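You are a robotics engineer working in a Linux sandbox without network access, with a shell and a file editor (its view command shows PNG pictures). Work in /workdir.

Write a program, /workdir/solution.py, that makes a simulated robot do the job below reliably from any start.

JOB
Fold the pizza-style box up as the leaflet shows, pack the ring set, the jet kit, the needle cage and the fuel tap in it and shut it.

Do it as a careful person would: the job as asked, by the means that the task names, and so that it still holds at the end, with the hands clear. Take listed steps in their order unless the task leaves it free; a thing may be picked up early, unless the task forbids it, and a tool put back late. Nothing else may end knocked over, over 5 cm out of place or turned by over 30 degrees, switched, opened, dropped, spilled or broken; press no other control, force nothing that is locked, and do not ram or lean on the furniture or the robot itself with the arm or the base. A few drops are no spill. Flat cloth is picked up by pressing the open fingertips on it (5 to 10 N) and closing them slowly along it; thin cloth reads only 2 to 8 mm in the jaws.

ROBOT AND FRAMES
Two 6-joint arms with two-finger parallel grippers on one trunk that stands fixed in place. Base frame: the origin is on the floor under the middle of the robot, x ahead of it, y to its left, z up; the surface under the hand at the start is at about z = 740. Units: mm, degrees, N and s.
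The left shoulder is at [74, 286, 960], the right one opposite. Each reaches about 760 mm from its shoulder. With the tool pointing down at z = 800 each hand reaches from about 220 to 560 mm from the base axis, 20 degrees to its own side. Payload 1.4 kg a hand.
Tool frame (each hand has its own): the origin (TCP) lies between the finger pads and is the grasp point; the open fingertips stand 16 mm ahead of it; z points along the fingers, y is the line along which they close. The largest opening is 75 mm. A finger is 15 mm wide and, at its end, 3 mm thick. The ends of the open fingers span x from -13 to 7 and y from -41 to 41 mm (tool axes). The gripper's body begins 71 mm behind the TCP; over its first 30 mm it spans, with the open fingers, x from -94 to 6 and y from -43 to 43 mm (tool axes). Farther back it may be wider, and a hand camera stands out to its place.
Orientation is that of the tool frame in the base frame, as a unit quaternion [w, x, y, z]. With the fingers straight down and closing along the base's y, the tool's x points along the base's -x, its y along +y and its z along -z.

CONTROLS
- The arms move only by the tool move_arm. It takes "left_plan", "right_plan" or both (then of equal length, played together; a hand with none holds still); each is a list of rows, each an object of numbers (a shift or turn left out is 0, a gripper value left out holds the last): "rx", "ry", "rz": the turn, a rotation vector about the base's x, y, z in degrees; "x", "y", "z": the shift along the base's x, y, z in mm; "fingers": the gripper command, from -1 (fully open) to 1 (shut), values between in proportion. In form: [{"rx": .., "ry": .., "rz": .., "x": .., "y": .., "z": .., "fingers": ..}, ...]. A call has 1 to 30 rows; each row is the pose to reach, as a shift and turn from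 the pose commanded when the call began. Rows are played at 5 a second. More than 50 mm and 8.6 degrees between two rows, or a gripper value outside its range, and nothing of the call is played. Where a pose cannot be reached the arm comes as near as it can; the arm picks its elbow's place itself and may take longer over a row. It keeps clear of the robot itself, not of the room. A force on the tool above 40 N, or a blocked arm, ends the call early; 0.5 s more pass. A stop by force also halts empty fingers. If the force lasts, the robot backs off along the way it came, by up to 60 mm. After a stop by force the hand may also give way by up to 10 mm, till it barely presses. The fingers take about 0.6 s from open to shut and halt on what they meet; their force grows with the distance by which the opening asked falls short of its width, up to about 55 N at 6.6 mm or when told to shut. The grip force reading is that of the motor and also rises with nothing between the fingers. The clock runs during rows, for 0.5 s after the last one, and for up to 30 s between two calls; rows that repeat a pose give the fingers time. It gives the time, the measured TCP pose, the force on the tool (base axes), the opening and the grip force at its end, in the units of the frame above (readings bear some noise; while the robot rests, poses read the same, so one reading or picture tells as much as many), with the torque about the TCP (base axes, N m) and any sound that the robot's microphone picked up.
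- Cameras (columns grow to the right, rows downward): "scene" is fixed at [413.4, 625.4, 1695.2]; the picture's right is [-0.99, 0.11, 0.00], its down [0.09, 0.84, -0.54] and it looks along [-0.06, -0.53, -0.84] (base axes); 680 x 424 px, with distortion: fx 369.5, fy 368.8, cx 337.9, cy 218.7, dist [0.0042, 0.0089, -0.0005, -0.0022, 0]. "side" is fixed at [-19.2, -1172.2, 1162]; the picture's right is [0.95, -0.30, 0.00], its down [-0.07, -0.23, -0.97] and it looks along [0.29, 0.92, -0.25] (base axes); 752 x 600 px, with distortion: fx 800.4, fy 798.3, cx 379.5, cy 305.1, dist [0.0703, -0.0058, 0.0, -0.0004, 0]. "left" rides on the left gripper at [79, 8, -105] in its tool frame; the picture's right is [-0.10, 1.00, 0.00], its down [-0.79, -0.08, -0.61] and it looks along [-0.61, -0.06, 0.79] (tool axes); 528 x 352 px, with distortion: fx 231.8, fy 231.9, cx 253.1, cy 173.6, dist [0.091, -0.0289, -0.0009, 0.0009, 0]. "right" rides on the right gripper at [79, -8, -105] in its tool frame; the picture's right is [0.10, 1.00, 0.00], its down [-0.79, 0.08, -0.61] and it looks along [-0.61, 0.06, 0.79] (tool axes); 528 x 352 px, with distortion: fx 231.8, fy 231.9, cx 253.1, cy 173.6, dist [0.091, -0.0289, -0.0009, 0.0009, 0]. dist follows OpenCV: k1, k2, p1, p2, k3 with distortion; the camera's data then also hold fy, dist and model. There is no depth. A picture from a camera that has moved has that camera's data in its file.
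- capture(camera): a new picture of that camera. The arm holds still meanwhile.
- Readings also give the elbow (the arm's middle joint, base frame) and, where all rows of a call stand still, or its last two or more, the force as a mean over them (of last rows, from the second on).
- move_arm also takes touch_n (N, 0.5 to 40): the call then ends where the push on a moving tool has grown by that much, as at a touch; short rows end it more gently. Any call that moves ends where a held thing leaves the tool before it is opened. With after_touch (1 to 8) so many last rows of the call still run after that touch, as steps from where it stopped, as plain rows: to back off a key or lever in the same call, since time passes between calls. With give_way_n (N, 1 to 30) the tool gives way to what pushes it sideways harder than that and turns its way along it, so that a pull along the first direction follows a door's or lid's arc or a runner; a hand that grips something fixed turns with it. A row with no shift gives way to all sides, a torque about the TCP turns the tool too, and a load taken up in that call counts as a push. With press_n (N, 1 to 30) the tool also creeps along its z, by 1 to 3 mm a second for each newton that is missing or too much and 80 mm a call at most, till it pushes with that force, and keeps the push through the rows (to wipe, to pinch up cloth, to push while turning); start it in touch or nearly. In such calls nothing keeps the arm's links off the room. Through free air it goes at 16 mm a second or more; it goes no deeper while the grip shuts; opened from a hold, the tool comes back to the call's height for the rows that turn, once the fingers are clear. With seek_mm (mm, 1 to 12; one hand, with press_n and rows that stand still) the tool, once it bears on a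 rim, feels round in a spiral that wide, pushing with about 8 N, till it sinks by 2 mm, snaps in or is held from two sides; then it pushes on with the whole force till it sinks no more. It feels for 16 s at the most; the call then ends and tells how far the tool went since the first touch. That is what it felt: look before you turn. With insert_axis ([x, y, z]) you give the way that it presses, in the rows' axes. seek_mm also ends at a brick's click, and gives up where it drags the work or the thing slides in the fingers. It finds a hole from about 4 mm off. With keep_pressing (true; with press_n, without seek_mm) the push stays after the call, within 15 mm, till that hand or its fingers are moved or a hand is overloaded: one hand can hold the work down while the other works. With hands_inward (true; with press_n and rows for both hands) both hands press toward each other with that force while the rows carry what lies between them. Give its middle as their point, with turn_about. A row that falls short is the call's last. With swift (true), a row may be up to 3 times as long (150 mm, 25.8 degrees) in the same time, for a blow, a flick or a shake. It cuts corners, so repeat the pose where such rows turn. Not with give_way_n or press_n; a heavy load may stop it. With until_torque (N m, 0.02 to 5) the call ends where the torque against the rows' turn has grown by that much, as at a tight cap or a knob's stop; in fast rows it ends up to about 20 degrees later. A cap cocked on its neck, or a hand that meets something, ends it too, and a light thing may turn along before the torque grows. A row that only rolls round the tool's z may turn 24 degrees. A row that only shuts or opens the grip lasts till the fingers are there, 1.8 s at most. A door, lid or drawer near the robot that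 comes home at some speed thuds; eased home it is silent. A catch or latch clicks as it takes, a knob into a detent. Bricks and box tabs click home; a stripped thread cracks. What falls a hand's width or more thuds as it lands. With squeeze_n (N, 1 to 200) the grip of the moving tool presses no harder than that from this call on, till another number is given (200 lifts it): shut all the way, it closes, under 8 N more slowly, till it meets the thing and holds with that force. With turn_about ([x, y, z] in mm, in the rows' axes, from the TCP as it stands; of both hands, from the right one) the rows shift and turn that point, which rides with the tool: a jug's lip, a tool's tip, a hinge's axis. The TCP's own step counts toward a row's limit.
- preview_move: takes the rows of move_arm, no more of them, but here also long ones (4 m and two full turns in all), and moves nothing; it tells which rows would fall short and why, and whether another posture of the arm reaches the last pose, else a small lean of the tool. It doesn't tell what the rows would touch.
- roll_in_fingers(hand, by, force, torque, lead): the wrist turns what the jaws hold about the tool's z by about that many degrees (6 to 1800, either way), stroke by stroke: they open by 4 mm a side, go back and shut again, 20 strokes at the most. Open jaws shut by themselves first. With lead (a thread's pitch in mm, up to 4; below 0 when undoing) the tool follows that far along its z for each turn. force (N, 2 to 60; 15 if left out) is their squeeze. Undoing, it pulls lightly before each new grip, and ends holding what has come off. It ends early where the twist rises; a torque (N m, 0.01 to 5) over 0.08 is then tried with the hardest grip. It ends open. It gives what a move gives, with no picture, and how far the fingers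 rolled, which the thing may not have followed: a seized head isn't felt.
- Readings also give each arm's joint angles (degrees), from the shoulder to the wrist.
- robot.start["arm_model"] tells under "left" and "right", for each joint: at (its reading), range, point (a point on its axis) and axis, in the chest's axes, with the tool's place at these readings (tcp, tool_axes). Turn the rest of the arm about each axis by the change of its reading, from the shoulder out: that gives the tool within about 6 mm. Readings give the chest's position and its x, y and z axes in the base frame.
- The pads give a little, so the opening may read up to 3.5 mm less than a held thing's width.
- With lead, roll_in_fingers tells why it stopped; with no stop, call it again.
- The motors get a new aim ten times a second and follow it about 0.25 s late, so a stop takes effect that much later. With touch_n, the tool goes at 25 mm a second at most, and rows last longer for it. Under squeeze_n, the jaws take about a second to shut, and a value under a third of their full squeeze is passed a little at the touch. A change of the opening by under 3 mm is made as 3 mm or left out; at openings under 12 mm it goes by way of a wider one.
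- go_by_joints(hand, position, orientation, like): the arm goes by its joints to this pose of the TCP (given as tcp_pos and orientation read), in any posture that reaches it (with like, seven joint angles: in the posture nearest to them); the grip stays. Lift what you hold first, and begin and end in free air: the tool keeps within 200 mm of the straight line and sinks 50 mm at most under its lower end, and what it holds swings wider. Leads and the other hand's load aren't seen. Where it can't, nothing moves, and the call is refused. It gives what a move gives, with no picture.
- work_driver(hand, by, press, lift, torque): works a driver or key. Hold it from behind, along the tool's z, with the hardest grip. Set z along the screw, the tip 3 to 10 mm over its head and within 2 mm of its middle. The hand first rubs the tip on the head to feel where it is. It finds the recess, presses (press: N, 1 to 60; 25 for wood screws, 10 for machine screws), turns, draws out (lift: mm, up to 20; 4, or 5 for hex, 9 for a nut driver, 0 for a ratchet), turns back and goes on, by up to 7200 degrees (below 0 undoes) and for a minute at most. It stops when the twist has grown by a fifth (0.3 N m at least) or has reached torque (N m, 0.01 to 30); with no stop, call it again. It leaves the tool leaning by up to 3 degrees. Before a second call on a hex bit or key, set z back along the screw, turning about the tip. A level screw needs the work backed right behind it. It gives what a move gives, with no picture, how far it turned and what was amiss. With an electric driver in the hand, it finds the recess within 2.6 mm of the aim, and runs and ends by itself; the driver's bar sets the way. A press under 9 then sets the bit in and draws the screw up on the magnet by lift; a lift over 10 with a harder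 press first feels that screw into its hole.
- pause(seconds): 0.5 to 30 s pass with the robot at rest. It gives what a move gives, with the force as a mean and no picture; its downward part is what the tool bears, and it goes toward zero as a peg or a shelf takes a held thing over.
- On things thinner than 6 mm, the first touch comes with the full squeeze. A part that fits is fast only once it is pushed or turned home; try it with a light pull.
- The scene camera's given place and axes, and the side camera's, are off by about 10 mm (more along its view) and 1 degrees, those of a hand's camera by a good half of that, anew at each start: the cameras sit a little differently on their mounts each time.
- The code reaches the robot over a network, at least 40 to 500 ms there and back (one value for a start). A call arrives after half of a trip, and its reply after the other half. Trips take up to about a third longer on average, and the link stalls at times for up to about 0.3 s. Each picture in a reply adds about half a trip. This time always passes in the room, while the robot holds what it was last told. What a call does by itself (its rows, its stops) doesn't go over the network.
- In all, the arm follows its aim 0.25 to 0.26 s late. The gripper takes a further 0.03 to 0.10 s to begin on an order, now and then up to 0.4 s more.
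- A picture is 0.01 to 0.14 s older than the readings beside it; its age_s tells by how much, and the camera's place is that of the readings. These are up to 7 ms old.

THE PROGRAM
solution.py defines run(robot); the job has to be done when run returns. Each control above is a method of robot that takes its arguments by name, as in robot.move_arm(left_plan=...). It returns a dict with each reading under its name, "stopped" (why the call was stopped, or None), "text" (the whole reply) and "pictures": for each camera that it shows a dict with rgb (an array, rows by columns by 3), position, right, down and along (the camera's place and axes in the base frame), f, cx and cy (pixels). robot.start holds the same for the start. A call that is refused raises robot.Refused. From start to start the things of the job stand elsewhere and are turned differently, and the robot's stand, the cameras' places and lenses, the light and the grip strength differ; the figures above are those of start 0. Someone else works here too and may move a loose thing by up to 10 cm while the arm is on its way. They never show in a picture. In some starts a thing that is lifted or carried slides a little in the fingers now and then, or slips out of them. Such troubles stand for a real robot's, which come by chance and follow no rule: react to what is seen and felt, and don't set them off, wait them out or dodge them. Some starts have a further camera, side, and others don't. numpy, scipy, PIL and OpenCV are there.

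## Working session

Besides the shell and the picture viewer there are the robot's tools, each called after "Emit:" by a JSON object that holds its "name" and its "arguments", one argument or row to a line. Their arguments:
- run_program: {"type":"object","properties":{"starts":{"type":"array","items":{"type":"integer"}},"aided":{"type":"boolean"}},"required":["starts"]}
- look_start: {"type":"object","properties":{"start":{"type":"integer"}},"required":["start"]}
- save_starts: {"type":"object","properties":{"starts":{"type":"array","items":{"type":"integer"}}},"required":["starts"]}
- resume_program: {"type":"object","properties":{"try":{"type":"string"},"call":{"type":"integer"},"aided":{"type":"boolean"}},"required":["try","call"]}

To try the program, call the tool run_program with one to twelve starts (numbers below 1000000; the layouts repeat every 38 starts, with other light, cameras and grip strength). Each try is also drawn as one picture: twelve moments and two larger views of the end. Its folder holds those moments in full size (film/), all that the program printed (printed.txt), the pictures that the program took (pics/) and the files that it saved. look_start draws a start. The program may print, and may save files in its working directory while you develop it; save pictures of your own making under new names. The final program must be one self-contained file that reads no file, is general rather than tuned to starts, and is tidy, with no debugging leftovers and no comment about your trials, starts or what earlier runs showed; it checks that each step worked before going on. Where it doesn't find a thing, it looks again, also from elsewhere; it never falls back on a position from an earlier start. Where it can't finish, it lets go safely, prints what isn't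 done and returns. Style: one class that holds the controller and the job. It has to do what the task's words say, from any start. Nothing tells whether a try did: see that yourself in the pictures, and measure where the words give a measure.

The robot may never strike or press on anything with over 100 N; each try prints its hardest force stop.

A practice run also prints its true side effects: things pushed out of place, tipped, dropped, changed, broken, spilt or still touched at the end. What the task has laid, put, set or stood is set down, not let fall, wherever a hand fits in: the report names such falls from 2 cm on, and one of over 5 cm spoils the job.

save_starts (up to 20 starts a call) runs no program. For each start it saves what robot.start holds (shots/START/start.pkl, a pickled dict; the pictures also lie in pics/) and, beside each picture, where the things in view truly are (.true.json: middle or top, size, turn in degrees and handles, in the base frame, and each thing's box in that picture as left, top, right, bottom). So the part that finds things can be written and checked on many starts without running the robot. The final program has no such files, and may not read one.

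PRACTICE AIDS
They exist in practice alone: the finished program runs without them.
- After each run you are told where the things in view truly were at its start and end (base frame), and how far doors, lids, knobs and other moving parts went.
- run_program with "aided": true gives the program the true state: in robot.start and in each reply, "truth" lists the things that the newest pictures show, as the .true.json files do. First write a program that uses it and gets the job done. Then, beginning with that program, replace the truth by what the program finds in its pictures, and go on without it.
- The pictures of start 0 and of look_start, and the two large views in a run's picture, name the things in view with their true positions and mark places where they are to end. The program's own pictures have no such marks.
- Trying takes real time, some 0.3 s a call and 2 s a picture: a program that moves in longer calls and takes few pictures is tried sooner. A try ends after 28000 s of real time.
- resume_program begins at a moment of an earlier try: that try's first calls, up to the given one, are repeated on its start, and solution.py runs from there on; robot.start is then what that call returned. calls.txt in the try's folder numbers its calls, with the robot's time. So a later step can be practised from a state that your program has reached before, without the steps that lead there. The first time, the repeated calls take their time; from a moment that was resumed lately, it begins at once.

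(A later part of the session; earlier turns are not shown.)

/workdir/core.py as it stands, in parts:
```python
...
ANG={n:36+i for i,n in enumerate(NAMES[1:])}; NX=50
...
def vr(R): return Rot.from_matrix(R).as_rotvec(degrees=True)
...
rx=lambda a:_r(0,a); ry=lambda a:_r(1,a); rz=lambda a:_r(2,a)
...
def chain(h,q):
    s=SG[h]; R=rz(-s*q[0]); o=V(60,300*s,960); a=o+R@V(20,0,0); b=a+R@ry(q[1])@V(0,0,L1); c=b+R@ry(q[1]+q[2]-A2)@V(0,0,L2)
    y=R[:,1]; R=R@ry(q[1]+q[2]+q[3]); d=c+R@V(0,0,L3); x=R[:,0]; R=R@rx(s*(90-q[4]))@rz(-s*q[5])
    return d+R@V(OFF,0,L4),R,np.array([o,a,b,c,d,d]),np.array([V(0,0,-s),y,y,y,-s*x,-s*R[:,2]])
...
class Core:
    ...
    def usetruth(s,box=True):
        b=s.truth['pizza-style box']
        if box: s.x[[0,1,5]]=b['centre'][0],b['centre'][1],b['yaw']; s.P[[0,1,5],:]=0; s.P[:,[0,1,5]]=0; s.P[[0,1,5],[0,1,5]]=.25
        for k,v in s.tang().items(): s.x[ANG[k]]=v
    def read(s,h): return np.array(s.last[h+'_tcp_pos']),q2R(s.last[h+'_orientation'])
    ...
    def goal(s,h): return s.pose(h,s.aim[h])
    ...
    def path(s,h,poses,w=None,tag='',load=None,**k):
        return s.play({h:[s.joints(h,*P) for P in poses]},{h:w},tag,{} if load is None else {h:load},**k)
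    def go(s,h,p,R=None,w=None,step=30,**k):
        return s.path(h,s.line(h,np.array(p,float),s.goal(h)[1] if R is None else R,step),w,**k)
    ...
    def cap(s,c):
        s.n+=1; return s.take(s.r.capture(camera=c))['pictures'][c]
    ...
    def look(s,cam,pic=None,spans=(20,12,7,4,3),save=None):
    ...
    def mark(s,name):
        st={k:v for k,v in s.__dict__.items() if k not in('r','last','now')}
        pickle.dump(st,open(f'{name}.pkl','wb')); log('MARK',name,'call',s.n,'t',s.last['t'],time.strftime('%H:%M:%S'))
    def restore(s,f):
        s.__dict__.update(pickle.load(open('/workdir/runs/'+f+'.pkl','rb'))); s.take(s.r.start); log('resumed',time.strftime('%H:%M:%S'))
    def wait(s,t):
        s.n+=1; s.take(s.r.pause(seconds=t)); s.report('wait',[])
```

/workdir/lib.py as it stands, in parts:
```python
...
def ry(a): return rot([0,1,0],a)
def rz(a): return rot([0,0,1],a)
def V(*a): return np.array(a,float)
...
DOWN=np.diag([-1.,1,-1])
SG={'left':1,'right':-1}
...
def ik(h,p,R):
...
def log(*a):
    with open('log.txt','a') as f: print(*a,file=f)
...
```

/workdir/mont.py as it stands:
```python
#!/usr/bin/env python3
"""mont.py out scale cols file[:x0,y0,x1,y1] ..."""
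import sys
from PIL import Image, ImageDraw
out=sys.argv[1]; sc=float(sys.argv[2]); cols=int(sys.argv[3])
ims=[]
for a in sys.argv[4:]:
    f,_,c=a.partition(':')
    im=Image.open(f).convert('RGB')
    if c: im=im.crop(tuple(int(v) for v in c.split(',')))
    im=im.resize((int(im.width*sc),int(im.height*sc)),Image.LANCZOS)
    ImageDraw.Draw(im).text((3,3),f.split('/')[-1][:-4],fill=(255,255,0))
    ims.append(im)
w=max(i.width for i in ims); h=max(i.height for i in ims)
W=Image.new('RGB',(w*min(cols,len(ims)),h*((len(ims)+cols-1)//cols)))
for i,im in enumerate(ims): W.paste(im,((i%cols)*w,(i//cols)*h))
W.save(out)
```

```bash
cd /workdir; cat > solution.py <<'E'
import sys; sys.path.insert(0,'/workdir')
from core import *
def run(robot):
    s=Core(robot); s.restore('014_start7/up'); h='left'
    R0=rx(-20)@rz(-90)@DOWN
    def at(P,R,w): return V(*P)-R@V(0,w/2,16.3)
    s.go(h,s.goal(h)[0],w=75,tag='open',hold=2,load=(0,0,0,0,37,16))
    for rnd in range(3):
        s.usetruth(); t0=s.x[ANG['LS']]
        if t0>55: break
        a0=min(30,70-49.5*np.cos(np.radians(t0))); R=ry(-1)@R0; P=V(-86.5+a0,0,3.5)
        s.go(h,at(P+V(0,0,10),R,75),R,load=(0,0,0,0,37,16)); s.look(h); s.go(h,at(P+V(0,0,5),R,75),R)
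        s.go(h,at(P,R,75),R,load=(0,0,-15,0,37,16),tag='press')
        sh=49.5*np.sin(np.radians(t0))
        def st(th):
            a=a0-(th-t0)*.08; d=V(a+49.5*np.cos(np.radians(th)),49.5*np.sin(np.radians(th))-1.5); L=np.linalg.norm(d)
            ph=np.arctan2(d[1],d[0])-np.arcsin(sh/L); R=ry(np.degrees(ph))@R0; w=np.sqrt(L*L-sh*sh)
            return (at((-87.5+a,0,3.5),R,w),R),w-5
        for ths in t0+V([0,0,0,0],[5,10,15,20],[25,30,35,40],[45,50,55,60]):
            s.path(h,[st(t)[0] for t in ths],[st(t)[1] for t in ths],tag=f'th{ths[-1]}',hold=0,load=(0,0,-15,0,30,16))
        s.go(h,at((-87.5+a0-5,0,3.5),s.goal(h)[1],75),w=75,tag='open',hold=2,load=(0,0,-2,0,37,16)); s.wait(2)
    s.mark('half')
    for top in (0,15,30,45):
        s.usetruth(); R=R0
        s.go(h,V(-87,0,24),R,load=(0,0,0)); s.go(h,V(-86.5,0,19.5),R,load=(0,0,-5),tag='down')
        s.go(h,V(-86.5,0,19.5),R,w=0,squeeze_n=20,tag='shut',hold=4)
        for a in np.arange(15,top+1,15): s.go(h,V(-86.5,0,1.5)+ry(a)@V(0,0,18),ry(a)@R,tag=f'tilt{a}')
        s.go(h,s.goal(h)[0],w=75,tag='open',load=(0,0,0)); s.go(h,V(-87,0,24),R); s.wait(3)
    s.cap(h); s.mark('end')
E
```

```text
(no output)
```

Emit:
{"name": "resume_program", "arguments": {
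  "try": "014_start7",
  "call": 13,
  "aided": true
}}

```text
start 7: the program ran to its end; ended at 154 s after 62 calls; force stops 2, the hardest at 40 N; side effects: none; picture: runs/015_start7/film.png
truly, at the start (base frame, mm): pizza-style box middle [380.0, 66.0, 741.0], turned 10.0 degrees; ring set middle [274.0, -379.0, 749.0], turned 7.0 degrees; pizza-style box inside top [379.0, 67.0, 743.0], turned 10.0 degrees; jet kit middle [302.0, -273.0, 750.0], turned 102.0 degrees; needle cage middle [389.0, -245.0, 750.0], turned -100.0 degrees; fuel tap middle [463.0, -367.0, 750.0], turned -101.0 degrees; pizza-style box left side middle [270.0, 47.0, 741.0], turned to 0.0 degrees (shut 90.0, open 0.0); pizza-style box left front ear middle [289.0, -69.0, 741.0], turned to -0.0 degrees (shut 90.0, open 0.0); pizza-style box front wall middle [399.0, -49.0, 741.0], turned to -0.0 degrees (shut 90.0, open 0.0); pizza-style box wall top middle [403.0, -77.0, 741.0], turned to -0.0 degrees (shut 90.0, open 0.0); pizza-style box inner wall middle [408.0, -104.0, 741.0], turned to 0.0 degrees (shut 90.0, open 0.0); pizza-style box left back ear middle [251.0, 161.0, 741.0], turned to 0.0 degrees (shut 90.0, open 0.0); pizza-style box back wall middle [360.0, 180.0, 741.0], turned to -0.0 degrees (shut 90.0, open 0.0); pizza-style box right side middle [489.0, 84.0, 741.0], turned to 0.0 degrees (shut 90.0, open 0.0); pizza-style box right front ear middle [508.0, -32.0, 741.0], turned to -0.0 degrees (shut 90.0, open 0.0); pizza-style box right back ear middle [470.0, 198.0, 741.0], turned to 0.0 degrees (shut 90.0, open 0.0)
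truly, at the end (base frame, mm): pizza-style box middle [458.0, 80.0, 741.0], turned 10.0 degrees; ring set middle [274.0, -379.0, 749.0], turned 7.0 degrees; pizza-style box inside top [458.0, 82.0, 743.0], turned 10.0 degrees; jet kit middle [302.0, -273.0, 750.0], turned 102.0 degrees; needle cage middle [389.0, -245.0, 750.0], turned -100.0 degrees; fuel tap middle [463.0, -367.0, 750.0], turned -101.0 degrees; pizza-style box left side middle [365.0, 64.0, 765.0], turned to 69.3 degrees (shut 90.0, open 0.0); pizza-style box left back ear middle [345.0, 178.0, 764.0], turned to 0.1 degrees (shut 90.0, open 0.0); pizza-style box left front ear middle [385.0, -52.0, 764.0], turned to 0.0 degrees (shut 90.0, open 0.0); pizza-style box back wall middle [438.0, 194.0, 742.0], turned to 0.0 degrees (shut 90.0, open 0.0); pizza-style box front wall middle [478.0, -35.0, 742.0], turned to 0.1 degrees (shut 90.0, open 0.0); pizza-style box wall top middle [483.0, -62.0, 742.0], turned to -0.0 degrees (shut 90.0, open 0.0); pizza-style box inner wall middle [488.0, -89.0, 742.0], turned to -0.0 degrees (shut 90.0, open 0.0); pizza-style box right side middle [568.0, 99.0, 742.0], turned to 0.2 degrees (shut 90.0, open 0.0); pizza-style box left lid wing middle [319.0, 290.0, 742.0], turned to 0.1 degrees (shut 90.0, open 0.0); pizza-style box right back ear middle [548.0, 213.0, 742.0], turned to 0.7 degrees (shut 90.0, open 0.0)
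truly, parts that move: pizza-style box left side turns from 90 (shut) to 0 (open) degrees: 0 at the start, 0 to 129.6 on the way, 69.3 at the end; pizza-style box left front ear turns from 90 (shut) to 0 (open) degrees: -0 at the start, -0 to -0 on the way, 0 at the end; pizza-style box front wall turns from 90 (shut) to 0 (open) degrees: -0 at the start, -0 to 0.5 on the way, 0.1 at the end; pizza-style box wall top turns from 90 (shut) to 0 (open) degrees: -0 at the start, -0 to -0 on the way, -0 at the end; pizza-style box inner wall turns from 90 (shut) to 0 (open) degrees: 0 at the start, 0 to 0 on the way, -0 at the end; pizza-style box left back ear turns from 90 (shut) to 0 (open) degrees: 0 at the start, 0 to 0.2 on the way, 0.1 at the end; pizza-style box back wall turns from 90 (shut) to 0 (open) degrees: -0 at the start, -0 to 0.4 on the way, 0 at the end; pizza-style box right side turns from 90 (shut) to 0 (open) degrees: 0 at the start, 0 to 0.3 on the way, 0.2 at the end
```

```bash
cd /workdir; R=$(ls -d runs/*|tail -1); cut -c1-150 $R/log.txt
```

```text
resumed 06:43:33
14 open l:[-92.3 4.7 45.3] e[-8.9 1.3 10.5] a[0.8 2.8 0.2] F[-0.3 -0.6 -1.3] w74.8/0.1 | 378.0 65.0 741.0 10.0 0 LS=12 RBE=1  
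15 l:[-101.7 5. 29.1] e[1. -0.6 1. ] a[-0.1 -0.2 0.1] F[3.5 -4.4 -3.3] w75.1/0.0 | 380.0 65.0 741.0 10.0 0 LS=12 RBE=1  
16  look left 109/131 d[-2.2  1.3  0.2] box[378.1  65.   10. ] LS=12
17 l:[-103.1 7.1 21.7] e[-0.5 1.5 -1.5] a[0.3 0. 0. ] F[-3.2 4.3 2.4] w75.1/0.0 | 380.0 65.0 741.0 10.0 0 LS=12 RBE=1  
18 press l:[-106.6 12.2 16.9] e[-4. 6.7 -1.3] a[1.1 0.4 0.1] F[-1.7 -0.1 25.9] w74.8/0.1 | 380.0 65.0 741.0 10.0 0 LS=12 RBE=1  
19 th12.2 l:[-101.6 9.1 17.8] e[-0.5 3.5 -0.3] a[1. -0.1 0.3] F[-4.5 3.9 25.1] w66.6/11.5 | 379.0 65.0 741.0 10.0 0 LS=12 RBE=1  
20 th32.2 l:[-96.8 9.2 25.5] e[-0.6 3.6 -0.3] a[1.7 -0.8 -0.1] F[-4.2 1.9 22.2] w61.5/4.7 | 379.0 65.0 741.0 10.0 0 LS=32 RBE=1  
21 th52.2 l:[-89.7 9.2 31. ] e[-0.9 3.6 -0.2] a[1.4 -0.1 0.2] F[-3.6 2. 21.2] w56.4/0.1 | 379.0 65.0 741.0 10.0 0 LS=50 RBE=1  
22 th72.2 l:[-90.3 8.7 36.2] e[-10.7 3.1 2.6] a[1.6 -0.7 0.2] F[5.2 -3.6 1.1] w49.6/0.0 | 383.0 66.0 741.0 10.0 0 LS=24 RBE=1 stopped in row 4 (left h
23 open l:[-95.4 9. 44.5] e[-8.3 3.4 3.9] a[1.4 1.2 0.8] F[-8.5 4. 5.4] w74.8/0.1 | 384.0 67.0 741.0 10.0 0 LS=24 RBE=1  ['stops so far: 1, the hardes
24 wait | 384.0 67.0 741.0 10.0 0 LS=24 RBE=1  ['stops so far: 1, the hardest at 40 N']
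25 l:[-92.5 4.6 25.6] e[6.9 -1. -2.6] a[0.3 -2.8 -0.1] F[4.4 -5.1 -3.2] w75.1/0.1 | 392.0 70.0 741.0 11.0 0 LS=24 RBE=1  ['stops so far: 1, the hardes
26  look left 90/129 d[-6.4  1.4 -0.4] box[384.1  66.9  10.3] LS=24
27 l:[-97.9 8.6 20.1] e[1.5 3. -3.1] a[0.9 -1.8 -0.3] F[-4.4 5.5 4.6] w75.1/0.1 | 392.0 70.0 741.0 11.0 0 LS=24 RBE=1  ['stops so far: 1, the hardest 
28 press l:[-101.6 11.4 15.4] e[-2.2 5.8 -2.7] a[1.4 -0.3 0.5] F[-1.4 3.6 26.9] w74.8/0.0 | 392.0 71.0 741.0 11.0 0 LS=24 RBE=1  ['stops so far: 1, th
29 th24.3 l:[-99.8 10.5 17.9] e[-2.1 4.9 -0.1] a[1.2 -0.5 0.8] F[-3. 3.9 23.5] w66.0/6.2 | 390.0 70.0 741.0 11.0 0 LS=25 RBE=1  ['stops so far: 1, the
30 th44.3 l:[-94.8 10.4 23.8] e[-2.3 4.8 -1.3] a[2.6 -1.7 -0.4] F[-6.3 2.2 25.4] w59.2/2.1 | 390.0 70.0 741.0 11.0 0 LS=42 RBE=1  ['stops so far: 1, t
31 th64.3 l:[-88.7 9.9 29.1] e[-3.5 4.4 -0.6] a[1.9 -1.1 -0.4] F[-4.7 1.5 23.3] w52.4/0.1 | 390.0 70.0 741.0 11.0 0 LS=61 RBE=1  ['stops so far: 1, th
32 th84.3 l:[-81.9 9.6 31.1] e[-5.3 4.1 -0.2] a[1.5 -0.3 -0.4] F[-4.8 1.3 21.8] w44.2/0.1 | 394.0 72.0 741.0 11.0 0 LS=74 RBE=1  ['stops so far: 1, th
33 open l:[-94.6 7.7 44.4] e[-8.2 2.1 5. ] a[0.9 1.2 0.8] F[5.8 -1.9 1.4] w74.8/0.0 | 394.0 72.0 741.0 11.0 0 LS=34 RBE=1  ['stops so far: 1, the hard
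34 wait | 394.0 72.0 741.0 11.0 0 LS=34 RBE=1  ['stops so far: 1, the hardest at 40 N']
35 l:[-89.9 4.3 25.2] e[5.3 -1.3 -3. ] a[0.1 -2.8 -0.1] F[3.9 -4.7 -3.2] w75.1/0.0 | 403.0 76.0 741.0 12.0 0 LS=34 RBE=1  ['stops so far: 1, the harde
36  look left 106/134 d[-0.9  0.3  0.5] box[394.   72.   11.1] LS=34
37 l:[-91.5 7.8 21. ] e[3.6 2.2 -2.1] a[0.7 -2.3 -0.1] F[-4.7 5.6 4.6] w75.1/0.1 | 403.0 76.0 741.0 12.0 0 LS=34 RBE=1  ['stops so far: 1, the hardest
38 press l:[-93.8 9.8 17.2] e[1.4 4.2 -0.9] a[1.9 -0.5 1.2] F[-1.3 3.5 25.7] w74.8/0.1 | 403.0 76.0 741.0 12.0 0 LS=34 RBE=1  ['stops so far: 1, the h
39 th34.3 l:[-94.3 10.9 17.6] e[-0.9 5.4 -0.5] a[1.1 -0.8 0.9] F[2. -1. 20.8] w64.9/1.0 | 402.0 76.0 741.0 12.0 0 LS=40 RBE=1  ['stops so far: 1, the 
40 th54.3 l:[-85.8 9.7 22.8] e[2.1 4.2 -1.4] a[2.5 -2.5 0.1] F[-4.7 1.5 23.5] w56.4/0.5 | 402.0 76.0 741.0 12.0 0 LS=60 RBE=1  ['stops so far: 1, the 
41 th74.3 l:[-77.9 9.7 27.4] e[2.8 4.1 -0.5] a[2.3 -2.5 -0.4] F[-3.5 2.3 23.9] w50.7/0.0 | 402.0 76.0 741.0 12.0 0 LS=78 RBE=1  ['stops so far: 1, the
42 th94.3 l:[-68.7 8.7 28.3] e[4. 3.1 -0.2] a[1.5 -2.5 -0.3] F[-3.9 2.5 22.3] w38.4/0.0 | 402.0 76.0 741.0 12.0 0 LS=100 RBE=1  ['stops so far: 1, the
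43 open l:[-85.3 6.7 41.4] e[0.4 1.1 4.1] a[0. -0.9 0.4] F[6.2 -1.6 4.1] w74.8/0.0 | 402.0 76.0 741.0 12.0 0 LS=49 RBE=1  ['stops so far: 1, the harde
44 wait | 402.0 76.0 741.0 12.0 0 LS=49 RBE=1  ['stops so far: 1, the hardest at 40 N']
MARK half call 44 t 73.5 06:45:17
45 l:[-81.8 -2.1 22.9] e[5.2 -2.1 -1.1] a[0. -3. -0.3] F[3.5 -3.7 -2.5] w75.1/0.0 | 410.0 76.0 741.0 13.0 0 LS=49 RBE=1  ['stops so far: 1, the hardes
46 down l:[-81.6 0.4 19.2] e[4.9 0.4 -0.3] a[0.4 -2. 0.2] F[-4.2 4.4 12.9] w74.8/0.1 | 410.0 76.0 741.0 13.0 0 LS=49 RBE=1  ['stops so far: 1, the har
47 shut l:[-76.3 -2.4 19.3] e[10.2 -2.4 -0.2] a[0.4 -3.5 0.1] F[-3.1 1.7 12.5] w25.2/16.8 | 411.0 76.0 741.0 13.0 0 LS=88 RBE=1  ['stops so far: 1, th
48 open l:[-90.6 -2.8 21.1] e[-4.1 -2.8 1.6] a[-0.2 -0.7 -0.3] F[0.4 -4.7 2.6] w74.5/0.0 | 416.0 75.0 741.0 13.0 0 LS=49 RBE=1  ['stops so far: 1, the
49 l:[-85.1 -0.2 22. ] e[1.9 -0.2 -2. ] a[0.1 -1.6 -0.3] F[0.4 -1.6 -3.8] w74.8/0.1 | 416.0 75.0 741.0 13.0 0 LS=49 RBE=1  ['stops so far: 1, the hard
50 wait | 416.0 75.0 741.0 13.0 0 LS=49 RBE=1  ['stops so far: 1, the hardest at 40 N']
51 l:[-85.1 -2.1 20.8] e[1.9 -2.1 -3.2] a[-0.3 -1.8 -0.3] F[-5.4 5. 2.6] w74.8/0.0 | 420.0 74.0 741.0 13.0 0 LS=49 RBE=1  ['stops so far: 1, the harde
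52 down l:[-85.3 -1.6 19.1] e[1.2 -1.6 -0.4] a[0.2 -1.7 -0.3] F[-6.6 5.8 12.4] w74.8/0.1 | 420.0 74.0 741.0 13.0 0 LS=49 RBE=1  ['stops so far: 1, the
53 shut l:[-79.6 -4.1 19.6] e[6.9 -4.1 0.1] a[0.3 -3. -0.5] F[-4.8 2. 12.2] w26.9/15.8 | 420.0 74.0 741.0 13.0 0 LS=88 RBE=1  ['stops so far: 1, the h
54 tilt15 l:[-79.7 -6.4 23.2] e[2.1 -6.4 4.3] a[0.5 -9.4 -1. ] F[3.5 -3.4 2.1] w21.8/3.6 | 422.0 74.0 741.0 13.0 0 LS=93 RBE=1 stopped in row 4 (left 
55 open l:[-84.7 -6.9 30.4] e[-2.9 -6.9 11.5] a[-1.4 -0.5 0.5] F[-8.3 4.6 8.5] w74.8/0.0 | 432.0 75.0 741.0 13.0 0 LS=50  ['stops so far: 2, the harde
56 l:[-84.3 1. 22.9] e[2.7 1. -1.1] a[0. -1.7 0.7] F[5. -4.2 -3. ] w75.1/0.0 | 431.0 76.0 741.0 13.0 0 LS=50 RBE=1  ['stops so far: 2, the hardest at 
57 wait | 431.0 76.0 741.0 13.0 0 LS=50 RBE=1  ['stops so far: 2, the hardest at 40 N']
58 l:[-86.1 0.8 21.7] e[0.9 0.8 -2.3] a[-0.5 -1.7 0.6] F[-4.9 4.9 2.4] w75.1/0.7 | 434.0 76.0 741.0 12.0 0 LS=50 RBE=1  ['stops so far: 2, the hardest
59 down l:[-86.5 1.7 19.5] e[0. 1.7 -0. ] a[0.2 -1.5 0.4] F[-5.1 4.5 10.8] w74.8/0.0 | 434.0 76.0 741.0 12.0 0 LS=50 RBE=1  ['stops so far: 2, the har
60 shut l:[-82.4 -0.2 20.1] e[4.1 -0.2 0.6] a[0.3 -2.3 -0.4] F[-2.4 0.7 11.9] w22.8/13.6 | 434.0 76.0 741.0 13.0 0 LS=89 RBE=1  ['stops so far: 2, the
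61 tilt15 l:[-82.3 -0.6 21.5] e[-0.5 -0.6 2.6] a[-0.3 -1. -0.1] F[-5.2 3.9 10.3] w2.4/35.3 | 439.0 77.0 741.0 13.0 0 LS=104 RBE=1  ['stops so far: 2, 
62 tilt30 l:[-78.1 -1.3 20.6] e[-0.6 -1.3 3.5] a[-0.1 -1.9 -0.2] F[-7.2 2.4 10.5] w2.4/18.8 | 439.0 77.0 741.0 13.0 0 LS=117 RBE=1  ['stops so far: 2,
63 open l:[-102.4 -1.3 41.2] e[-24.9 -1.3 24.1] a[-0.4 6.8 1.7] F[-3.8 0.5 10. ] w73.8/0.1 | 439.0 77.0 741.0 13.0 0 LS=61  ['stops so far: 2, the har
64 l:[-85. 0.5 23.9] e[2. 0.5 -0.1] a[-0.4 -1.8 0.6] F[4.4 -4.2 -1.7] w74.8/0.2 | 445.0 78.0 741.0 11.0 0 LS=61  ['stops so far: 2, the hardest at 40 
65 wait | 445.0 78.0 741.0 11.0 0 LS=61 RBE=1  ['stops so far: 2, the hardest at 40 N']
66 l:[-83.4 2. 23.5] e[3.6 2. -0.5] a[-0.1 -2.3 1.2] F[-4.5 3.7 1.2] w74.8/0.0 | 445.0 78.0 741.0 11.0 0 LS=61 RBE=1  ['stops so far: 2, the hardest a
67 down l:[-85.1 3.4 19.4] e[1.4 3.4 -0.1] a[0.3 -1.8 0.6] F[-5.4 4. 9.6] w74.5/0.0 | 445.0 78.0 741.0 11.0 0 LS=61 RBE=1  ['stops so far: 2, the hard
68 shut l:[-84.2 1.3 19.8] e[2.3 1.3 0.3] a[0.4 -2. -0.3] F[-4.8 1.7 11.7] w26.2/12.4 | 445.0 78.0 741.0 11.0 0 LS=89 RBE=1  ['stops so far: 2, the ha
69 tilt15 l:[-84.7 0.8 21.6] e[-2.9 0.8 2.7] a[-0.1 -0.4 0. ] F[-7.3 3.8 11.1] w2.4/36.7 | 450.0 79.0 741.0 11.0 0 LS=105 RBE=1  ['stops so far: 2, th
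70 tilt30 l:[-80.3 0.1 20.9] e[-2.8 0.1 3.8] a[0.4 -1.2 -0. ] F[-7.6 3.4 9.6] w2.4/18.3 | 450.0 79.0 741.0 11.0 0 LS=118 RBE=1  ['stops so far: 2, the
71 tilt45 l:[-75.8 -0.8 19.9] e[-2. -0.8 5.6] a[0.6 -1.8 -0.5] F[-11.4 3.7 11.4] w3.1/21.3 | 450.0 79.0 741.0 11.0 0 LS=130 RBE=1  ['stops so far: 2, 
72 open l:[-95. -0.9 46. ] e[-21.2 -0.9 31.8] a[1.2 6.1 2. ] F[3.1 -3.1 8.4] w73.8/0.0 | 450.0 79.0 741.0 11.0 0 LS=70 RBE=1  ['stops so far: 2, the h
73 l:[-87.3 1.6 22. ] e[-0.3 1.6 -2. ] a[-0.1 -1.7 0.4] F[5.1 -4.9 -3.7] w74.8/0.1 | 458.0 80.0 741.0 10.0 0 LS=69 RBE=1  ['stops so far: 2, the harde
74 wait | 458.0 80.0 741.0 10.0 0 LS=69 RBE=1  ['stops so far: 2, the hardest at 40 N']
MARK end call 75 t 153.6 06:47:55
```

```bash
cd /workdir; R=runs/015_start7; grep "stopped in" $R/log.txt | cut -c130-500; sed -n '1,3p;30,46p' $R/calls.txt | tr '\n' ';'; tail -2 $R/calls.txt
python3 mont.py v/m.png 1 2 $R/pics/$(ls $R/pics | grep left.png | tail -1) $R/film/$(ls $R/film | tail -1); ls $R/film
```

```text
pped in row 4 (left hand): the force on the tool passed its limit at 40 N (the readings are from after the stop); the commanded pose is now the measured one ['stops so far: 1, the hardest at 40 N', 'stopped in row 4 (left hand): the force on the tool passed its limit at 40 N (the readings are from after the stop); the commanded pose is now the measured one']
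opped in row 4 (left hand): the force on the tool passed its limit at 40 N (the readings are from after the stop); the commanded pose is now the measured one ['stops so far: 2, the hardest at 40 N', 'stopped in row 4 (left hand): the force on the tool passed its limit at 40 N (the readings are from after the stop); the commanded pose is now the measured one']
1 4.0 s move_arm;2 4.3 s capture;3 4.8 s capture;30 47.9 s move_arm;31 49.5 s move_arm;32 51.2 s move_arm;33 52.8 s move_arm;34 55.6 s pause;35 58.3 s move_arm;36 58.6 s capture;37 60.3 s move_arm;38 62.0 s move_arm;39 63.6 s move_arm;40 65.8 s move_arm;41 67.3 s move_arm;42 69.0 s move_arm;43 70.7 s move_arm;44 73.5 s pause;45 75.9 s move_arm;46 77.3 s move_arm;74 153.6 s pause
75 153.9 s capture
00_9s.png
01_21s.png
02_34s.png
03_46s.png
04_58s.png
05_69s.png
06_76s.png
07_91s.png
08_109s.png
09_126s.png
10_142s.png
11_154s.png
```

View /workdir/v/m.png

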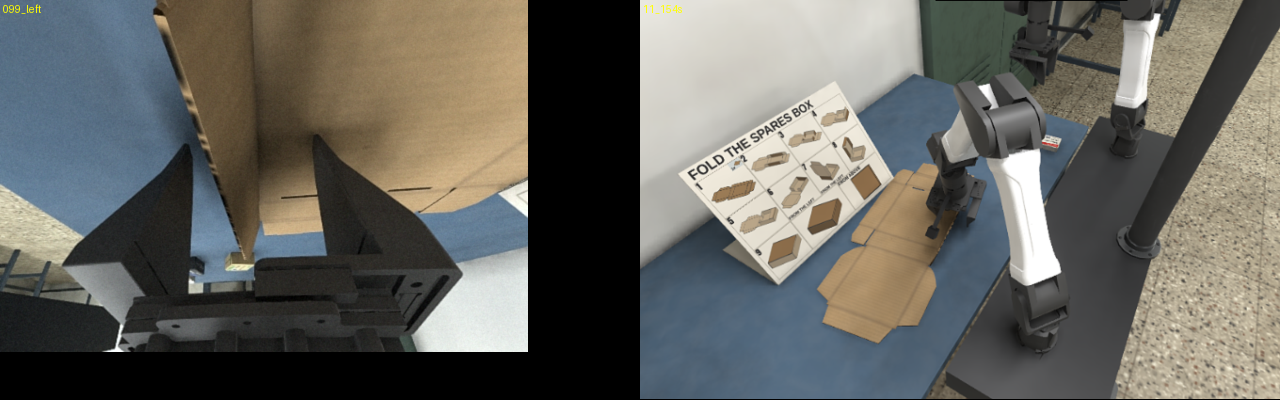

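```bash
cd /workdir; cat > solution.py <<'E'
import sys; sys.path.insert(0,'/workdir')
from core import *
def run(robot):
    s=Core(robot); s.x[:]=0; s.x[2]=740; rng=np.random.default_rng(0); out=[]
    def rows(h,P):
        p0,R0=s.cmd[h]; return [dict(zip(('x','y','z','rx','ry','rz'),map(float,np.r_[p-p0,vr(R@R0.T)]))) for p,R in P]
    s.go('left',(330,330,130),DOWN)
    def rnd(h,p):
        while 1:
            a=np.degrees(np.arctan2(p[1]-300*SG[h],p[0]-60)); R=rz(a)@ry(-rng.uniform(-10,40))@rx(rng.uniform(-35,35))@rz(rng.uniform(-110,110))@DOWN
            if ik(h,p,R)[1]>3: return R
    t=time.time()
    for i in range(160):
        pr=V(rng.uniform(330,450),rng.uniform(-100,30),rng.uniform(790,850)); Rr=rnd('right',pr)
        a=rng.uniform(40,140); d=V(np.cos(np.radians(a)),np.sin(np.radians(a)),0); pl=pr+d*120; pl[2]=rng.uniform(790,850); Rl=rnd('left',pl)
        L=[(pl+d*k,Rl) for k in np.linspace(170,-120,30)]
        if min(ik('left',*P)[1] for P in L)<1: continue
        rep=robot.preview_move(left_plan=rows('left',L),right_plan=rows('right',[(pr,Rr)]*30))
        out.append(('arm',L,(pr,Rr),rep['text']))
        if len(out)<3: log(rep)
    for i in range(80):
        pl=V(330,rng.uniform(-50,420),rng.uniform(756,830)); Rl=rnd('left',pl)
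        L=[(pl+V(k,0,0),Rl) for k in np.linspace(40,-192,30)]
        rep=robot.preview_move(left_plan=rows('left',L)); out.append(('body',L,None,rep['text']))
    log(time.time()-t); pickle.dump(out,open('prev.pkl','wb'))
E
```

```text
(no output)
```

Emit:
{"name": "run_program", "arguments": {
  "starts": [7]
}}

```text
start 7: the program ran to its end; ended at 65 s after 197 calls; force stops 0; side effects: none; picture: runs/016_start7/film.png
truly, at the start (base frame, mm): pizza-style box middle [380.0, 66.0, 741.0], turned 10.0 degrees; ring set middle [274.0, -379.0, 749.0], turned 7.0 degrees; pizza-style box inside top [379.0, 67.0, 743.0], turned 10.0 degrees; jet kit middle [302.0, -273.0, 750.0], turned 102.0 degrees; needle cage middle [389.0, -245.0, 750.0], turned -100.0 degrees; fuel tap middle [463.0, -367.0, 750.0], turned -101.0 degrees; pizza-style box left side middle [270.0, 47.0, 741.0], turned to 0.0 degrees (shut 90.0, open 0.0); pizza-style box left front ear middle [289.0, -69.0, 741.0], turned to -0.0 degrees (shut 90.0, open 0.0); pizza-style box front wall middle [399.0, -49.0, 741.0], turned to -0.0 degrees (shut 90.0, open 0.0); pizza-style box wall top middle [403.0, -77.0, 741.0], turned to -0.0 degrees (shut 90.0, open 0.0); pizza-style box inner wall middle [408.0, -104.0, 741.0], turned to 0.0 degrees (shut 90.0, open 0.0); pizza-style box left back ear middle [251.0, 161.0, 741.0], turned to 0.0 degrees (shut 90.0, open 0.0); pizza-style box back wall middle [360.0, 180.0, 741.0], turned to -0.0 degrees (shut 90.0, open 0.0); pizza-style box right side middle [489.0, 84.0, 741.0], turned to 0.0 degrees (shut 90.0, open 0.0); pizza-style box right front ear middle [508.0, -32.0, 741.0], turned to -0.0 degrees (shut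 90.0, open 0.0); pizza-style box right back ear middle [470.0, 198.0, 741.0], turned to 0.0 degrees (shut 90.0, open 0.0)
truly, at the end (base frame, mm): pizza-style box middle [380.0, 66.0, 741.0], turned 10.0 degrees; ring set middle [274.0, -379.0, 749.0], turned 7.0 degrees; pizza-style box inside top [379.0, 67.0, 743.0], turned 10.0 degrees; jet kit middle [302.0, -273.0, 750.0], turned 102.0 degrees; needle cage middle [389.0, -245.0, 750.0], turned -100.0 degrees; fuel tap middle [463.0, -367.0, 750.0], turned -101.0 degrees; pizza-style box lid middle [342.0, 290.0, 741.0], turned to 0.0 degrees (shut 90.0, open 0.0); pizza-style box lid flap middle [324.0, 395.0, 741.0], turned to 0.0 degrees (shut 90.0, open 0.0); pizza-style box left lid wing middle [242.0, 276.0, 741.0], turned to 0.0 degrees (shut 90.0, open 0.0); pizza-style box right lid wing middle [441.0, 310.0, 741.0], turned to 0.0 degrees (shut 90.0, open 0.0); pizza-style box back wall middle [360.0, 180.0, 741.0], turned to -0.0 degrees (shut 90.0, open 0.0); pizza-style box left back ear middle [251.0, 161.0, 741.0], turned to 0.0 degrees (shut 90.0, open 0.0); pizza-style box right back ear middle [470.0, 198.0, 741.0], turned to 0.0 degrees (shut 90.0, open 0.0); pizza-style box left side middle [270.0, 47.0, 741.0], turned to 0.0 degrees (shut 90.0, open 0.0); pizza-style box right side middle [489.0, 84.0, 741.0], turned to 0.0 degrees (shut 90.0, open 0.0); leaflet middle [681.0, 207.0, 873.0], turned -97.0 degrees
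truly, parts that move: pizza-style box left side turns from 90 (shut) to 0 (open) degrees: 0 at the start, 0 to 0 on the way, 0 at the end; pizza-style box left front ear turns from 90 (shut) to 0 (open) degrees: -0 at the start, -0 to -0 on the way, -0 at the end; pizza-style box front wall turns from 90 (shut) to 0 (open) degrees: -0 at the start, -0 to -0 on the way, -0 at the end; pizza-style box wall top turns from 90 (shut) to 0 (open) degrees: -0 at the start, -0 to -0 on the way, -0 at the end; pizza-style box inner wall turns from 90 (shut) to 0 (open) degrees: 0 at the start, 0 to 0 on the way, 0 at the end; pizza-style box left back ear turns from 90 (shut) to 0 (open) degrees: 0 at the start, 0 to 0 on the way, 0 at the end; pizza-style box back wall turns from 90 (shut) to 0 (open) degrees: -0 at the start, -0 to -0 on the way, -0 at the end; pizza-style box right side turns from 90 (shut) to 0 (open) degrees: 0 at the start, 0 to 0 on the way, 0 at the end
```

```bash
cd /workdir; R=$(ls -d runs/*|tail -1); cut -c1-900 $R/log.txt; cat $R/printed.txt | tail -5
```

```text
1 l:[327. 330.2 129.4] e[-3. 0.2 -0.6] a[0.1 0.6 0.2] F[-6. -1.3 0.6] w75.1/0.0 |  
{'stopped': None, 'text': 'left hand would fall short: row 20, 21, 22, 23, 24, 25, 26, 27, 28, 29, 30 (row 20: the arm would meet the other arm; short by 4.0 mm and 0.0 degrees; another posture of the arm reaches the last pose)', 'left hand would fall short': 'row 20, 21, 22, 23, 24, 25, 26, 27, 28, 29, 30 (row 20: the arm would meet the other arm; short by 4.0 mm and 0.0 degrees; another posture of the arm reaches the last pose)', 'pictures': {}}
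{'stopped': None, 'text': 'left hand would fall short: row 18, 19, 20, 21, 22, 23, 24, 25, 26, 27, 28, 29, 30 (row 18: the arm would meet the other arm; short by 6.0 mm and 0.0 degrees; another posture of the arm reaches the last pose)', 'left hand would fall short': 'row 18, 19, 20, 21, 22, 23, 24, 25, 26, 27, 28, 29, 30 (row 18: the arm would meet the other arm; short by 6.0 mm and 0.0 degrees; another posture of the arm reaches the last pose)', 'pictures': {}}
181.40139722824097
```

```bash
cd /workdir; cat > t_prev.py <<'E'
from core import *
import re
from scipy.optimize import least_squares
D=pickle.load(open('runs/016_start7/prev.pkl','rb'))
def first(t,why):
    m=re.search(r'\(row (\d+): ([^;]*);.*?short by ([\d.]+) mm',t)
    return (int(m[1])-1,float(m[3])) if m and why in m[2] else None
A=[];Bd=[]
for k,L,r,t in D:
    f=first(t,'other arm' if k=='arm' else 'body')
    if f and f[0]>0 and 'right hand' not in t:
        i=f[0]; a,b=L[i-1][0],L[i][0]; st=np.linalg.norm(b-a); p=b+(a-b)*min(f[1],st)/st
        (A if k=='arm' else Bd).append(((p,L[i][1]),r))
print(len(A),len(Bd),len(D))
S0=np.array([(0,0,0,12),(0,40,-5,10),(0,-40,-5,10),(-15,42,-45,25),(-15,-42,-45,25),(-62,0,-80,48),(-20,0,-85,45),(85,0,-112,30),(35,0,-125,20),(-44,0,-130,36),(-44,0,-167,38)],float)
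def spheres(h,p,R,S):
    q=ik(h,p,R)[0]; _,_,pts,_=chain(h,q); c=S[:,:3]@R.T+p
    ex=[pts[3]]+[pts[3]+(pts[2]-pts[3])*t for t in (.2,.4,.6,.8,1)]
    return np.vstack([c,ex]),np.r_[S[:,3],[38]*6]
def gap(l,r,S):
    a,ra=spheres('left',*l,S); b,rb=spheres('right',*r,S); d=np.linalg.norm(a[:,None]-b,axis=2)-ra[:,None]-rb
    return d.min(),np.unravel_index(d.argmin(),d.shape)
g=[gap(l,r,S0) for l,r in A]
print(np.percentile([x[0] for x in g],[0,10,50,90,100])); print(sorted([(round(x[0]),*map(int,x[1])) for x in g]))
print(np.percentile([np.linalg.norm(l[0]-r[0]) for l,r in A],[0,10,50,90,100]))
def bar(l):
    a,ra=spheres('left',*l,S0); d=np.linalg.norm(np.maximum(0,np.maximum(V(-75,-420,770)-a,a-V(170,420,835))),axis=1)-ra
    return round(d.min()),int(d.argmin()),a[d.argmin()].round().tolist()
for x in sorted(bar(l) for l,r in Bd)[::2]: print(x,end=' ')
E
python3 t_prev.py
```

```text
80 78 196
[-57.2 -47.1 -18.6  35.1  83. ]
[(-57, 4, 5), (-57, 5, 5), (-56, 7, 5), (-56, 7, 6), (-54, 7, 5), (-52, 7, 5), (-48, 5, 3), (-47, 4, 6), (-47, 5, 8), (-46, 5, 5), (-45, 4, 5), (-43, 5, 7), (-41, 3, 5), (-41, 4, 5), (-41, 5, 7), (-41, 6, 5), (-40, 6, 7), (-39, 4, 5), (-39, 5, 3), (-38, 4, 5), (-38, 5, 3), (-38, 5, 5), (-38, 5, 6), (-37, 5, 7), (-36, 7, 9), (-35, 7, 8), (-34, 4, 3), (-32, 5, 5), (-31, 5, 6), (-30, 6, 3), (-28, 5, 3), (-27, 5, 7), (-26, 5, 5), (-25, 5, 5), (-24, 5, 8), (-23, 5, 3), (-23, 5, 5), (-22, 6, 5), (-20, 10, 7), (-19, 4, 7), (-19, 5, 3), (-17, 4, 1), (-16, 5, 3), (-16, 5, 5), (-16, 5, 8), (-16, 7, 5), (-15, 4, 5), (-15, 5, 5), (-15, 7, 8), (-13, 5, 4), (-13, 5, 5), (-12, 5, 6), (-10, 4, 6), (-10, 5, 5), (-8, 5, 4), (-8, 6, 2), (-7, 5, 5), (-5, 4, 5), (-3, 8, 5), (-2, 7, 5), (4, 5, 5), (7, 5, 5), (10, 4, 10), (10, 7, 10), (13, 7, 6), (14, 5, 5), (14, 5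, 5), (14, 5, 7), (17, 5, 1), (26, 4, 3), (32, 5, 7), (35, 5, 10), (36, 5, 10), (36, 5, 10), (38, 3, 3), (40, 4, 5), (41, 5, 3), (45, 5, 5), (52, 10, 10), (83, 5, 10)]
[ 17.7  38.1 129.4 204.3 260. ]
(-18, 7, [175.0, 287.0, 846.0]) (-15, 7, [185.0, 218.0, 821.0]) (-13, 7, [176.0, 379.0, 851.0]) (-12, 4, [183.0, 104.0, 833.0]) (-12, 7, [188.0, 154.0, 827.0]) (-11, 5, [207.0, -76.0, 805.0]) (-10, 2, [167.0, -70.0, 780.0]) (-9, 7, [174.0, 193.0, 856.0]) (-8, 1, [172.0, 36.0, 801.0]) (-8, 4, [187.0, 107.0, 805.0]) (-7, 4, [184.0, 47.0, 846.0]) (-7, 4, [188.0, -15.0, 820.0]) (-7, 7, [173.0, 274.0, 858.0]) (-6, 4, [189.0, -7.0, 838.0]) (-6, 4, [189.0, 44.0, 825.0]) (-5, 1, [175.0, 193.0, 825.0]) (-5, 2, [175.0, 280.0, 815.0]) (-5, 3, [190.0, 263.0, 801.0]) (-4, 0, [174.0, 359.0, 763.0]) (-4, 4, [191.0, 286.0, 828.0]) (-3, 4, [186.0, 67.0, 851.0]) (-2, 2, [175.0, -42.0, 841.0]) (-2, 3, [193.0, 410.0, 796.0]) (-2, 4, [193.0, 151.0, 833.0]) (-1, 4, [186.0, 173.0, 853.0]) (-1, 5, [211.0, -18.0, 858.0]) (0, 3, [195.0, 76.0, 820.0]) (1, 4, [196.0, 62.0, 837.0]) (2, 0, [184.0, -47.0, 824.0]) (2, 9, [194.0, 414.0, 865.0]) (3, 7, [179.0, 121.0, 866.0]) (5, 4, [200.0, 209.0, 829.0]) (6, 5, [224.0, 149.0, 837.0]) (6, 7, [156.0, 171.0, 871.0]) (7, 2, [187.0, 18.0, 837.0]) (11, 5, [227.0, 377.0, 851.0]) (13, 4, [208.0, -8.0, 828.0]) (14, 4, [209.0, 103.0, 820.0]) (28, 4, [222.0, 39.0, 843.0]) 
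```

```bash
cd /workdir; cat >> t_prev.py <<'E'
print()
st=pickle.load(open('shots/7/start.pkl','rb')); r0=(V(*st['right_tcp_pos']),q2R(st['right_orientation']))
g=[gap(l,r0,S0) for l,r in A]
print(np.percentile([x[0] for x in g],[0,10,50,90,100])); print(sorted([(round(x[0]),*map(int,x[1])) for x in g]))
E
python3 t_prev.py | tail -2
```

```text
[175.8 235.1 327.5 415.1 479.4]
[(176, 5, 3), (191, 5, 3), (202, 5, 3), (220, 5, 3), (221, 5, 3), (221, 5, 3), (234, 5, 3), (234, 10, 3), (235, 5, 3), (235, 7, 3), (237, 10, 3), (240, 5, 3), (245, 4, 3), (247, 5, 3), (251, 11, 3), (256, 4, 3), (258, 7, 3), (260, 5, 3), (260, 7, 3), (261, 7, 3), (261, 7, 3), (265, 10, 3), (271, 7, 3), (272, 7, 3), (282, 7, 1), (286, 5, 3), (286, 10, 3), (287, 4, 3), (287, 5, 3), (294, 7, 3), (296, 7, 3), (300, 5, 3), (306, 11, 3), (312, 5, 3), (312, 5, 3), (314, 5, 3), (318, 5, 3), (321, 10, 3), (327, 7, 3), (327, 10, 3), (328, 5, 3), (332, 5, 3), (332, 10, 3), (336, 5, 3), (337, 5, 3), (340, 7, 3), (342, 5, 3), (342, 5, 3), (343, 7, 3), (344, 4, 3), (348, 7, 3), (348, 7, 3), (349, 4, 3), (349, 5, 3), (354, 5, 3), (356, 5, 3), (366, 11, 3), (368, 7, 3), (369, 4, 3), (371, 10, 3), (375, 4, 3), (375, 7, 3), (377, 11, 3), (380, 4, 3), (384, 5, 3), (384, 7, 3), (387, 5, 3), (391, 5, 3), (391, 10, 3), (397, 4, 3), (404, 7, 3), (412, 5, 3), (439, 5, 3), (442, 10, 3), (445, 5, 3), (452, 11, 3), (457, 10, 3), (467, 5, 3), (478, 5, 3), (479, 5, 3)]
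```

```bash
cd /workdir; cat > t_prev2.py <<'E'
exec(open('t_prev.py').read().split("g=[gap")[0])
def geo(h,p,R):
    q=ik(h,p,R)[0]; _,_,pts,ax=chain(h,q); return p,R,pts,ax
G=[(geo('left',*l),geo('right',*r)) for l,r in A]
from scipy.spatial.distance import cdist
def seg(a,b): return np.linspace(a,b,12)
F={}
for nm,f in dict(tcp=lambda g:g[0][None],axis=lambda g:seg(g[0]+g[1]@V(-44,0,-80),g[2][4]),link=lambda g:seg(g[2][4],g[2][3]),fore=lambda g:seg(g[2][3],g[2][2]),cam=lambda g:(g[0]+g[1]@V(85,0,-112))[None],fing=lambda g:seg(g[0],g[0]+g[1]@V(-44,0,-80))).items():
    F[nm]=f
for a in F:
    for b in F:
        d=np.array([cdist(F[a](l),F[b](r)).min() for l,r in G]); print(a,b,np.sort(d)[:8].round(),end=' | ')
    print()
for (l,r),(k) in zip(A,range(99)):
    g=gap(l,r,S0)
    if g[0]>25: print(round(g[0]),l[0],ik('left',*l)[0],r[0],ik('right',*r)[0])
E
python3 t_prev2.py | cut -c1-420
```

```text
80 78 196
tcp tcp [18. 20. 22. 23. 24. 25. 30. 36.] | tcp axis [65. 73. 78. 79. 83. 86. 86. 90.] | tcp link [118. 128. 150. 158. 159. 159. 160. 160.] | tcp fore [176. 201. 217. 218. 219. 219. 220. 225.] | tcp cam [ 40.  92. 100. 107. 110. 117. 118. 121.] | tcp fing [18. 20. 21. 22. 24. 24. 30. 35.] | 
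axis tcp [55. 77. 82. 88. 88. 89. 91. 92.] | axis axis [49. 60. 69. 70. 73. 74. 77. 79.] | axis link [105. 106. 108. 111. 112. 113. 116. 119.] | axis fore [111. 132. 134. 135. 137. 137. 137. 138.] | axis cam [22. 27. 37. 38. 43. 45. 48. 55.] | axis fing [48. 54. 60. 66. 69. 69. 70. 70.] | 
link tcp [131. 135. 152. 153. 156. 157. 162. 166.] | link axis [ 98. 112. 113. 113. 114. 115. 115. 116.] | link link [117. 123. 125. 125. 126. 126. 126. 127.] | link fore [ 75. 113. 117. 126. 129. 131. 133. 133.] | link cam [37. 49. 58. 63. 70. 75. 76. 78.] | link fing [ 98. 113. 113. 113. 115. 115. 115. 117.] | 
fore tcp [202. 206. 210. 219. 220. 224. 229. 231.] | fore axis [131. 132. 140. 143. 144. 145. 145. 145.] | fore link [117. 123. 127. 129. 133. 136. 136. 140.] | fore fore [ 75. 113. 117. 126. 129. 133. 133. 137.] | fore cam [102. 111. 126. 130. 131. 137. 137. 139.] | fore fing [148. 158. 160. 164. 165. 168. 168. 169.] | 
cam tcp [ 51.  89.  95.  98. 100. 103. 103. 120.] | cam axis [10. 12. 18. 20. 30. 45. 73. 74.] | cam link [45. 47. 77. 79. 80. 81. 82. 88.] | cam fore [ 84. 103. 131. 134. 135. 148. 151. 151.] | cam cam [ 55.  65.  75.  82.  93.  94. 100. 100.] | cam fing [13. 14. 18. 21. 44. 59. 73. 83.] | 
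fing tcp [17. 20. 22. 23. 24. 25. 30. 35.] | fing axis [48. 56. 57. 58. 64. 67. 72. 73.] | fing link [105. 106. 108. 112. 113. 114. 114. 116.] | fing fore [150. 150. 153. 154. 159. 160. 161. 162.] | fing cam [24. 35. 39. 44. 48. 56. 56. 65.] | fing fing [17. 20. 21. 22. 24. 24. 30. 34.] | 
35 [339.2 224.5 838.6] [  9.1   9.3 128.2  30.9  69.8 -40.2] [359.   15.5 803.6] [ 53.2  61.2  55.5  68.9 104.3 -12.1]
38 [382.5 116.8 817.6] [ 46.1  27.8 117.6  24.9 113.4 -74.6] [434.3 -17.6 819.8] [30.  67.5 38.9 76.9 78.2 32.8]
32 [309.9  78.4 847.5] [ 56.4  15.4 124.   23.6 128.4  31.3] [330.6 -58.  849.4] [26.  33.6 98.5 51.4 66.9 54.7]
45 [436.5 257.6 833.8] [ 22.2  26.  115.9  18.3 122.7 -20.4] [421.5  11.1 798. ] [ 48.4  46.6  83.8  34.9  99.4 -56.3]
40 [351.2 139.8 832.7] [ 26.2  14.7 122.7  34.3 100.   88.9] [428.8 -11.5 846.4] [ 46.1  41.5  81.4  38.6 112.   -4.5]
36 [285.9 178.4 794.7] [ 18.9  17.8 130.9  30.1  64.9 -45.6] [425.9 -16.6 810.7] [ 50.   52.3  74.4  43.7 126.4   0.8]
26 [269.5  56.  818.1] [ 36.3  22.9 119.   34.1  77.6  57.7] [362.2 -72.  840.9] [ 44.9  23.3 110.6  29.7 117.1  37.8]
83 [421.  190.7 830.7] [ 12.2  33.5  95.3  54.8  64.9 -85.8] [393.9 -11.5 799.2] [ 57.3  50.8  85.5  47.9 121.5 -89.9]
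36 [270.5 242.1 846.9] [ 20.3  -5.7 140.8  38.7  82.6 -65.2] [331.8 -10.5 849.4] [ 60.4  47.7  74.9  68.4 111.5 -51.8]
41 [378.1 239.  804.7] [ 23.2  22.  123.7  31.9  98.7 -90. ] [342.3  11.8 832.8] [ 52.9  45.5  74.8  64.8 116.9  77.5]
52 [443.9 214.  810.7] [ 21.5  20.8 131.5 -10.7 113.2   7.4] [365.3 -23.3 811.2] [ 53.1  50.5  75.7  61.3 104.4 -58.3]
```

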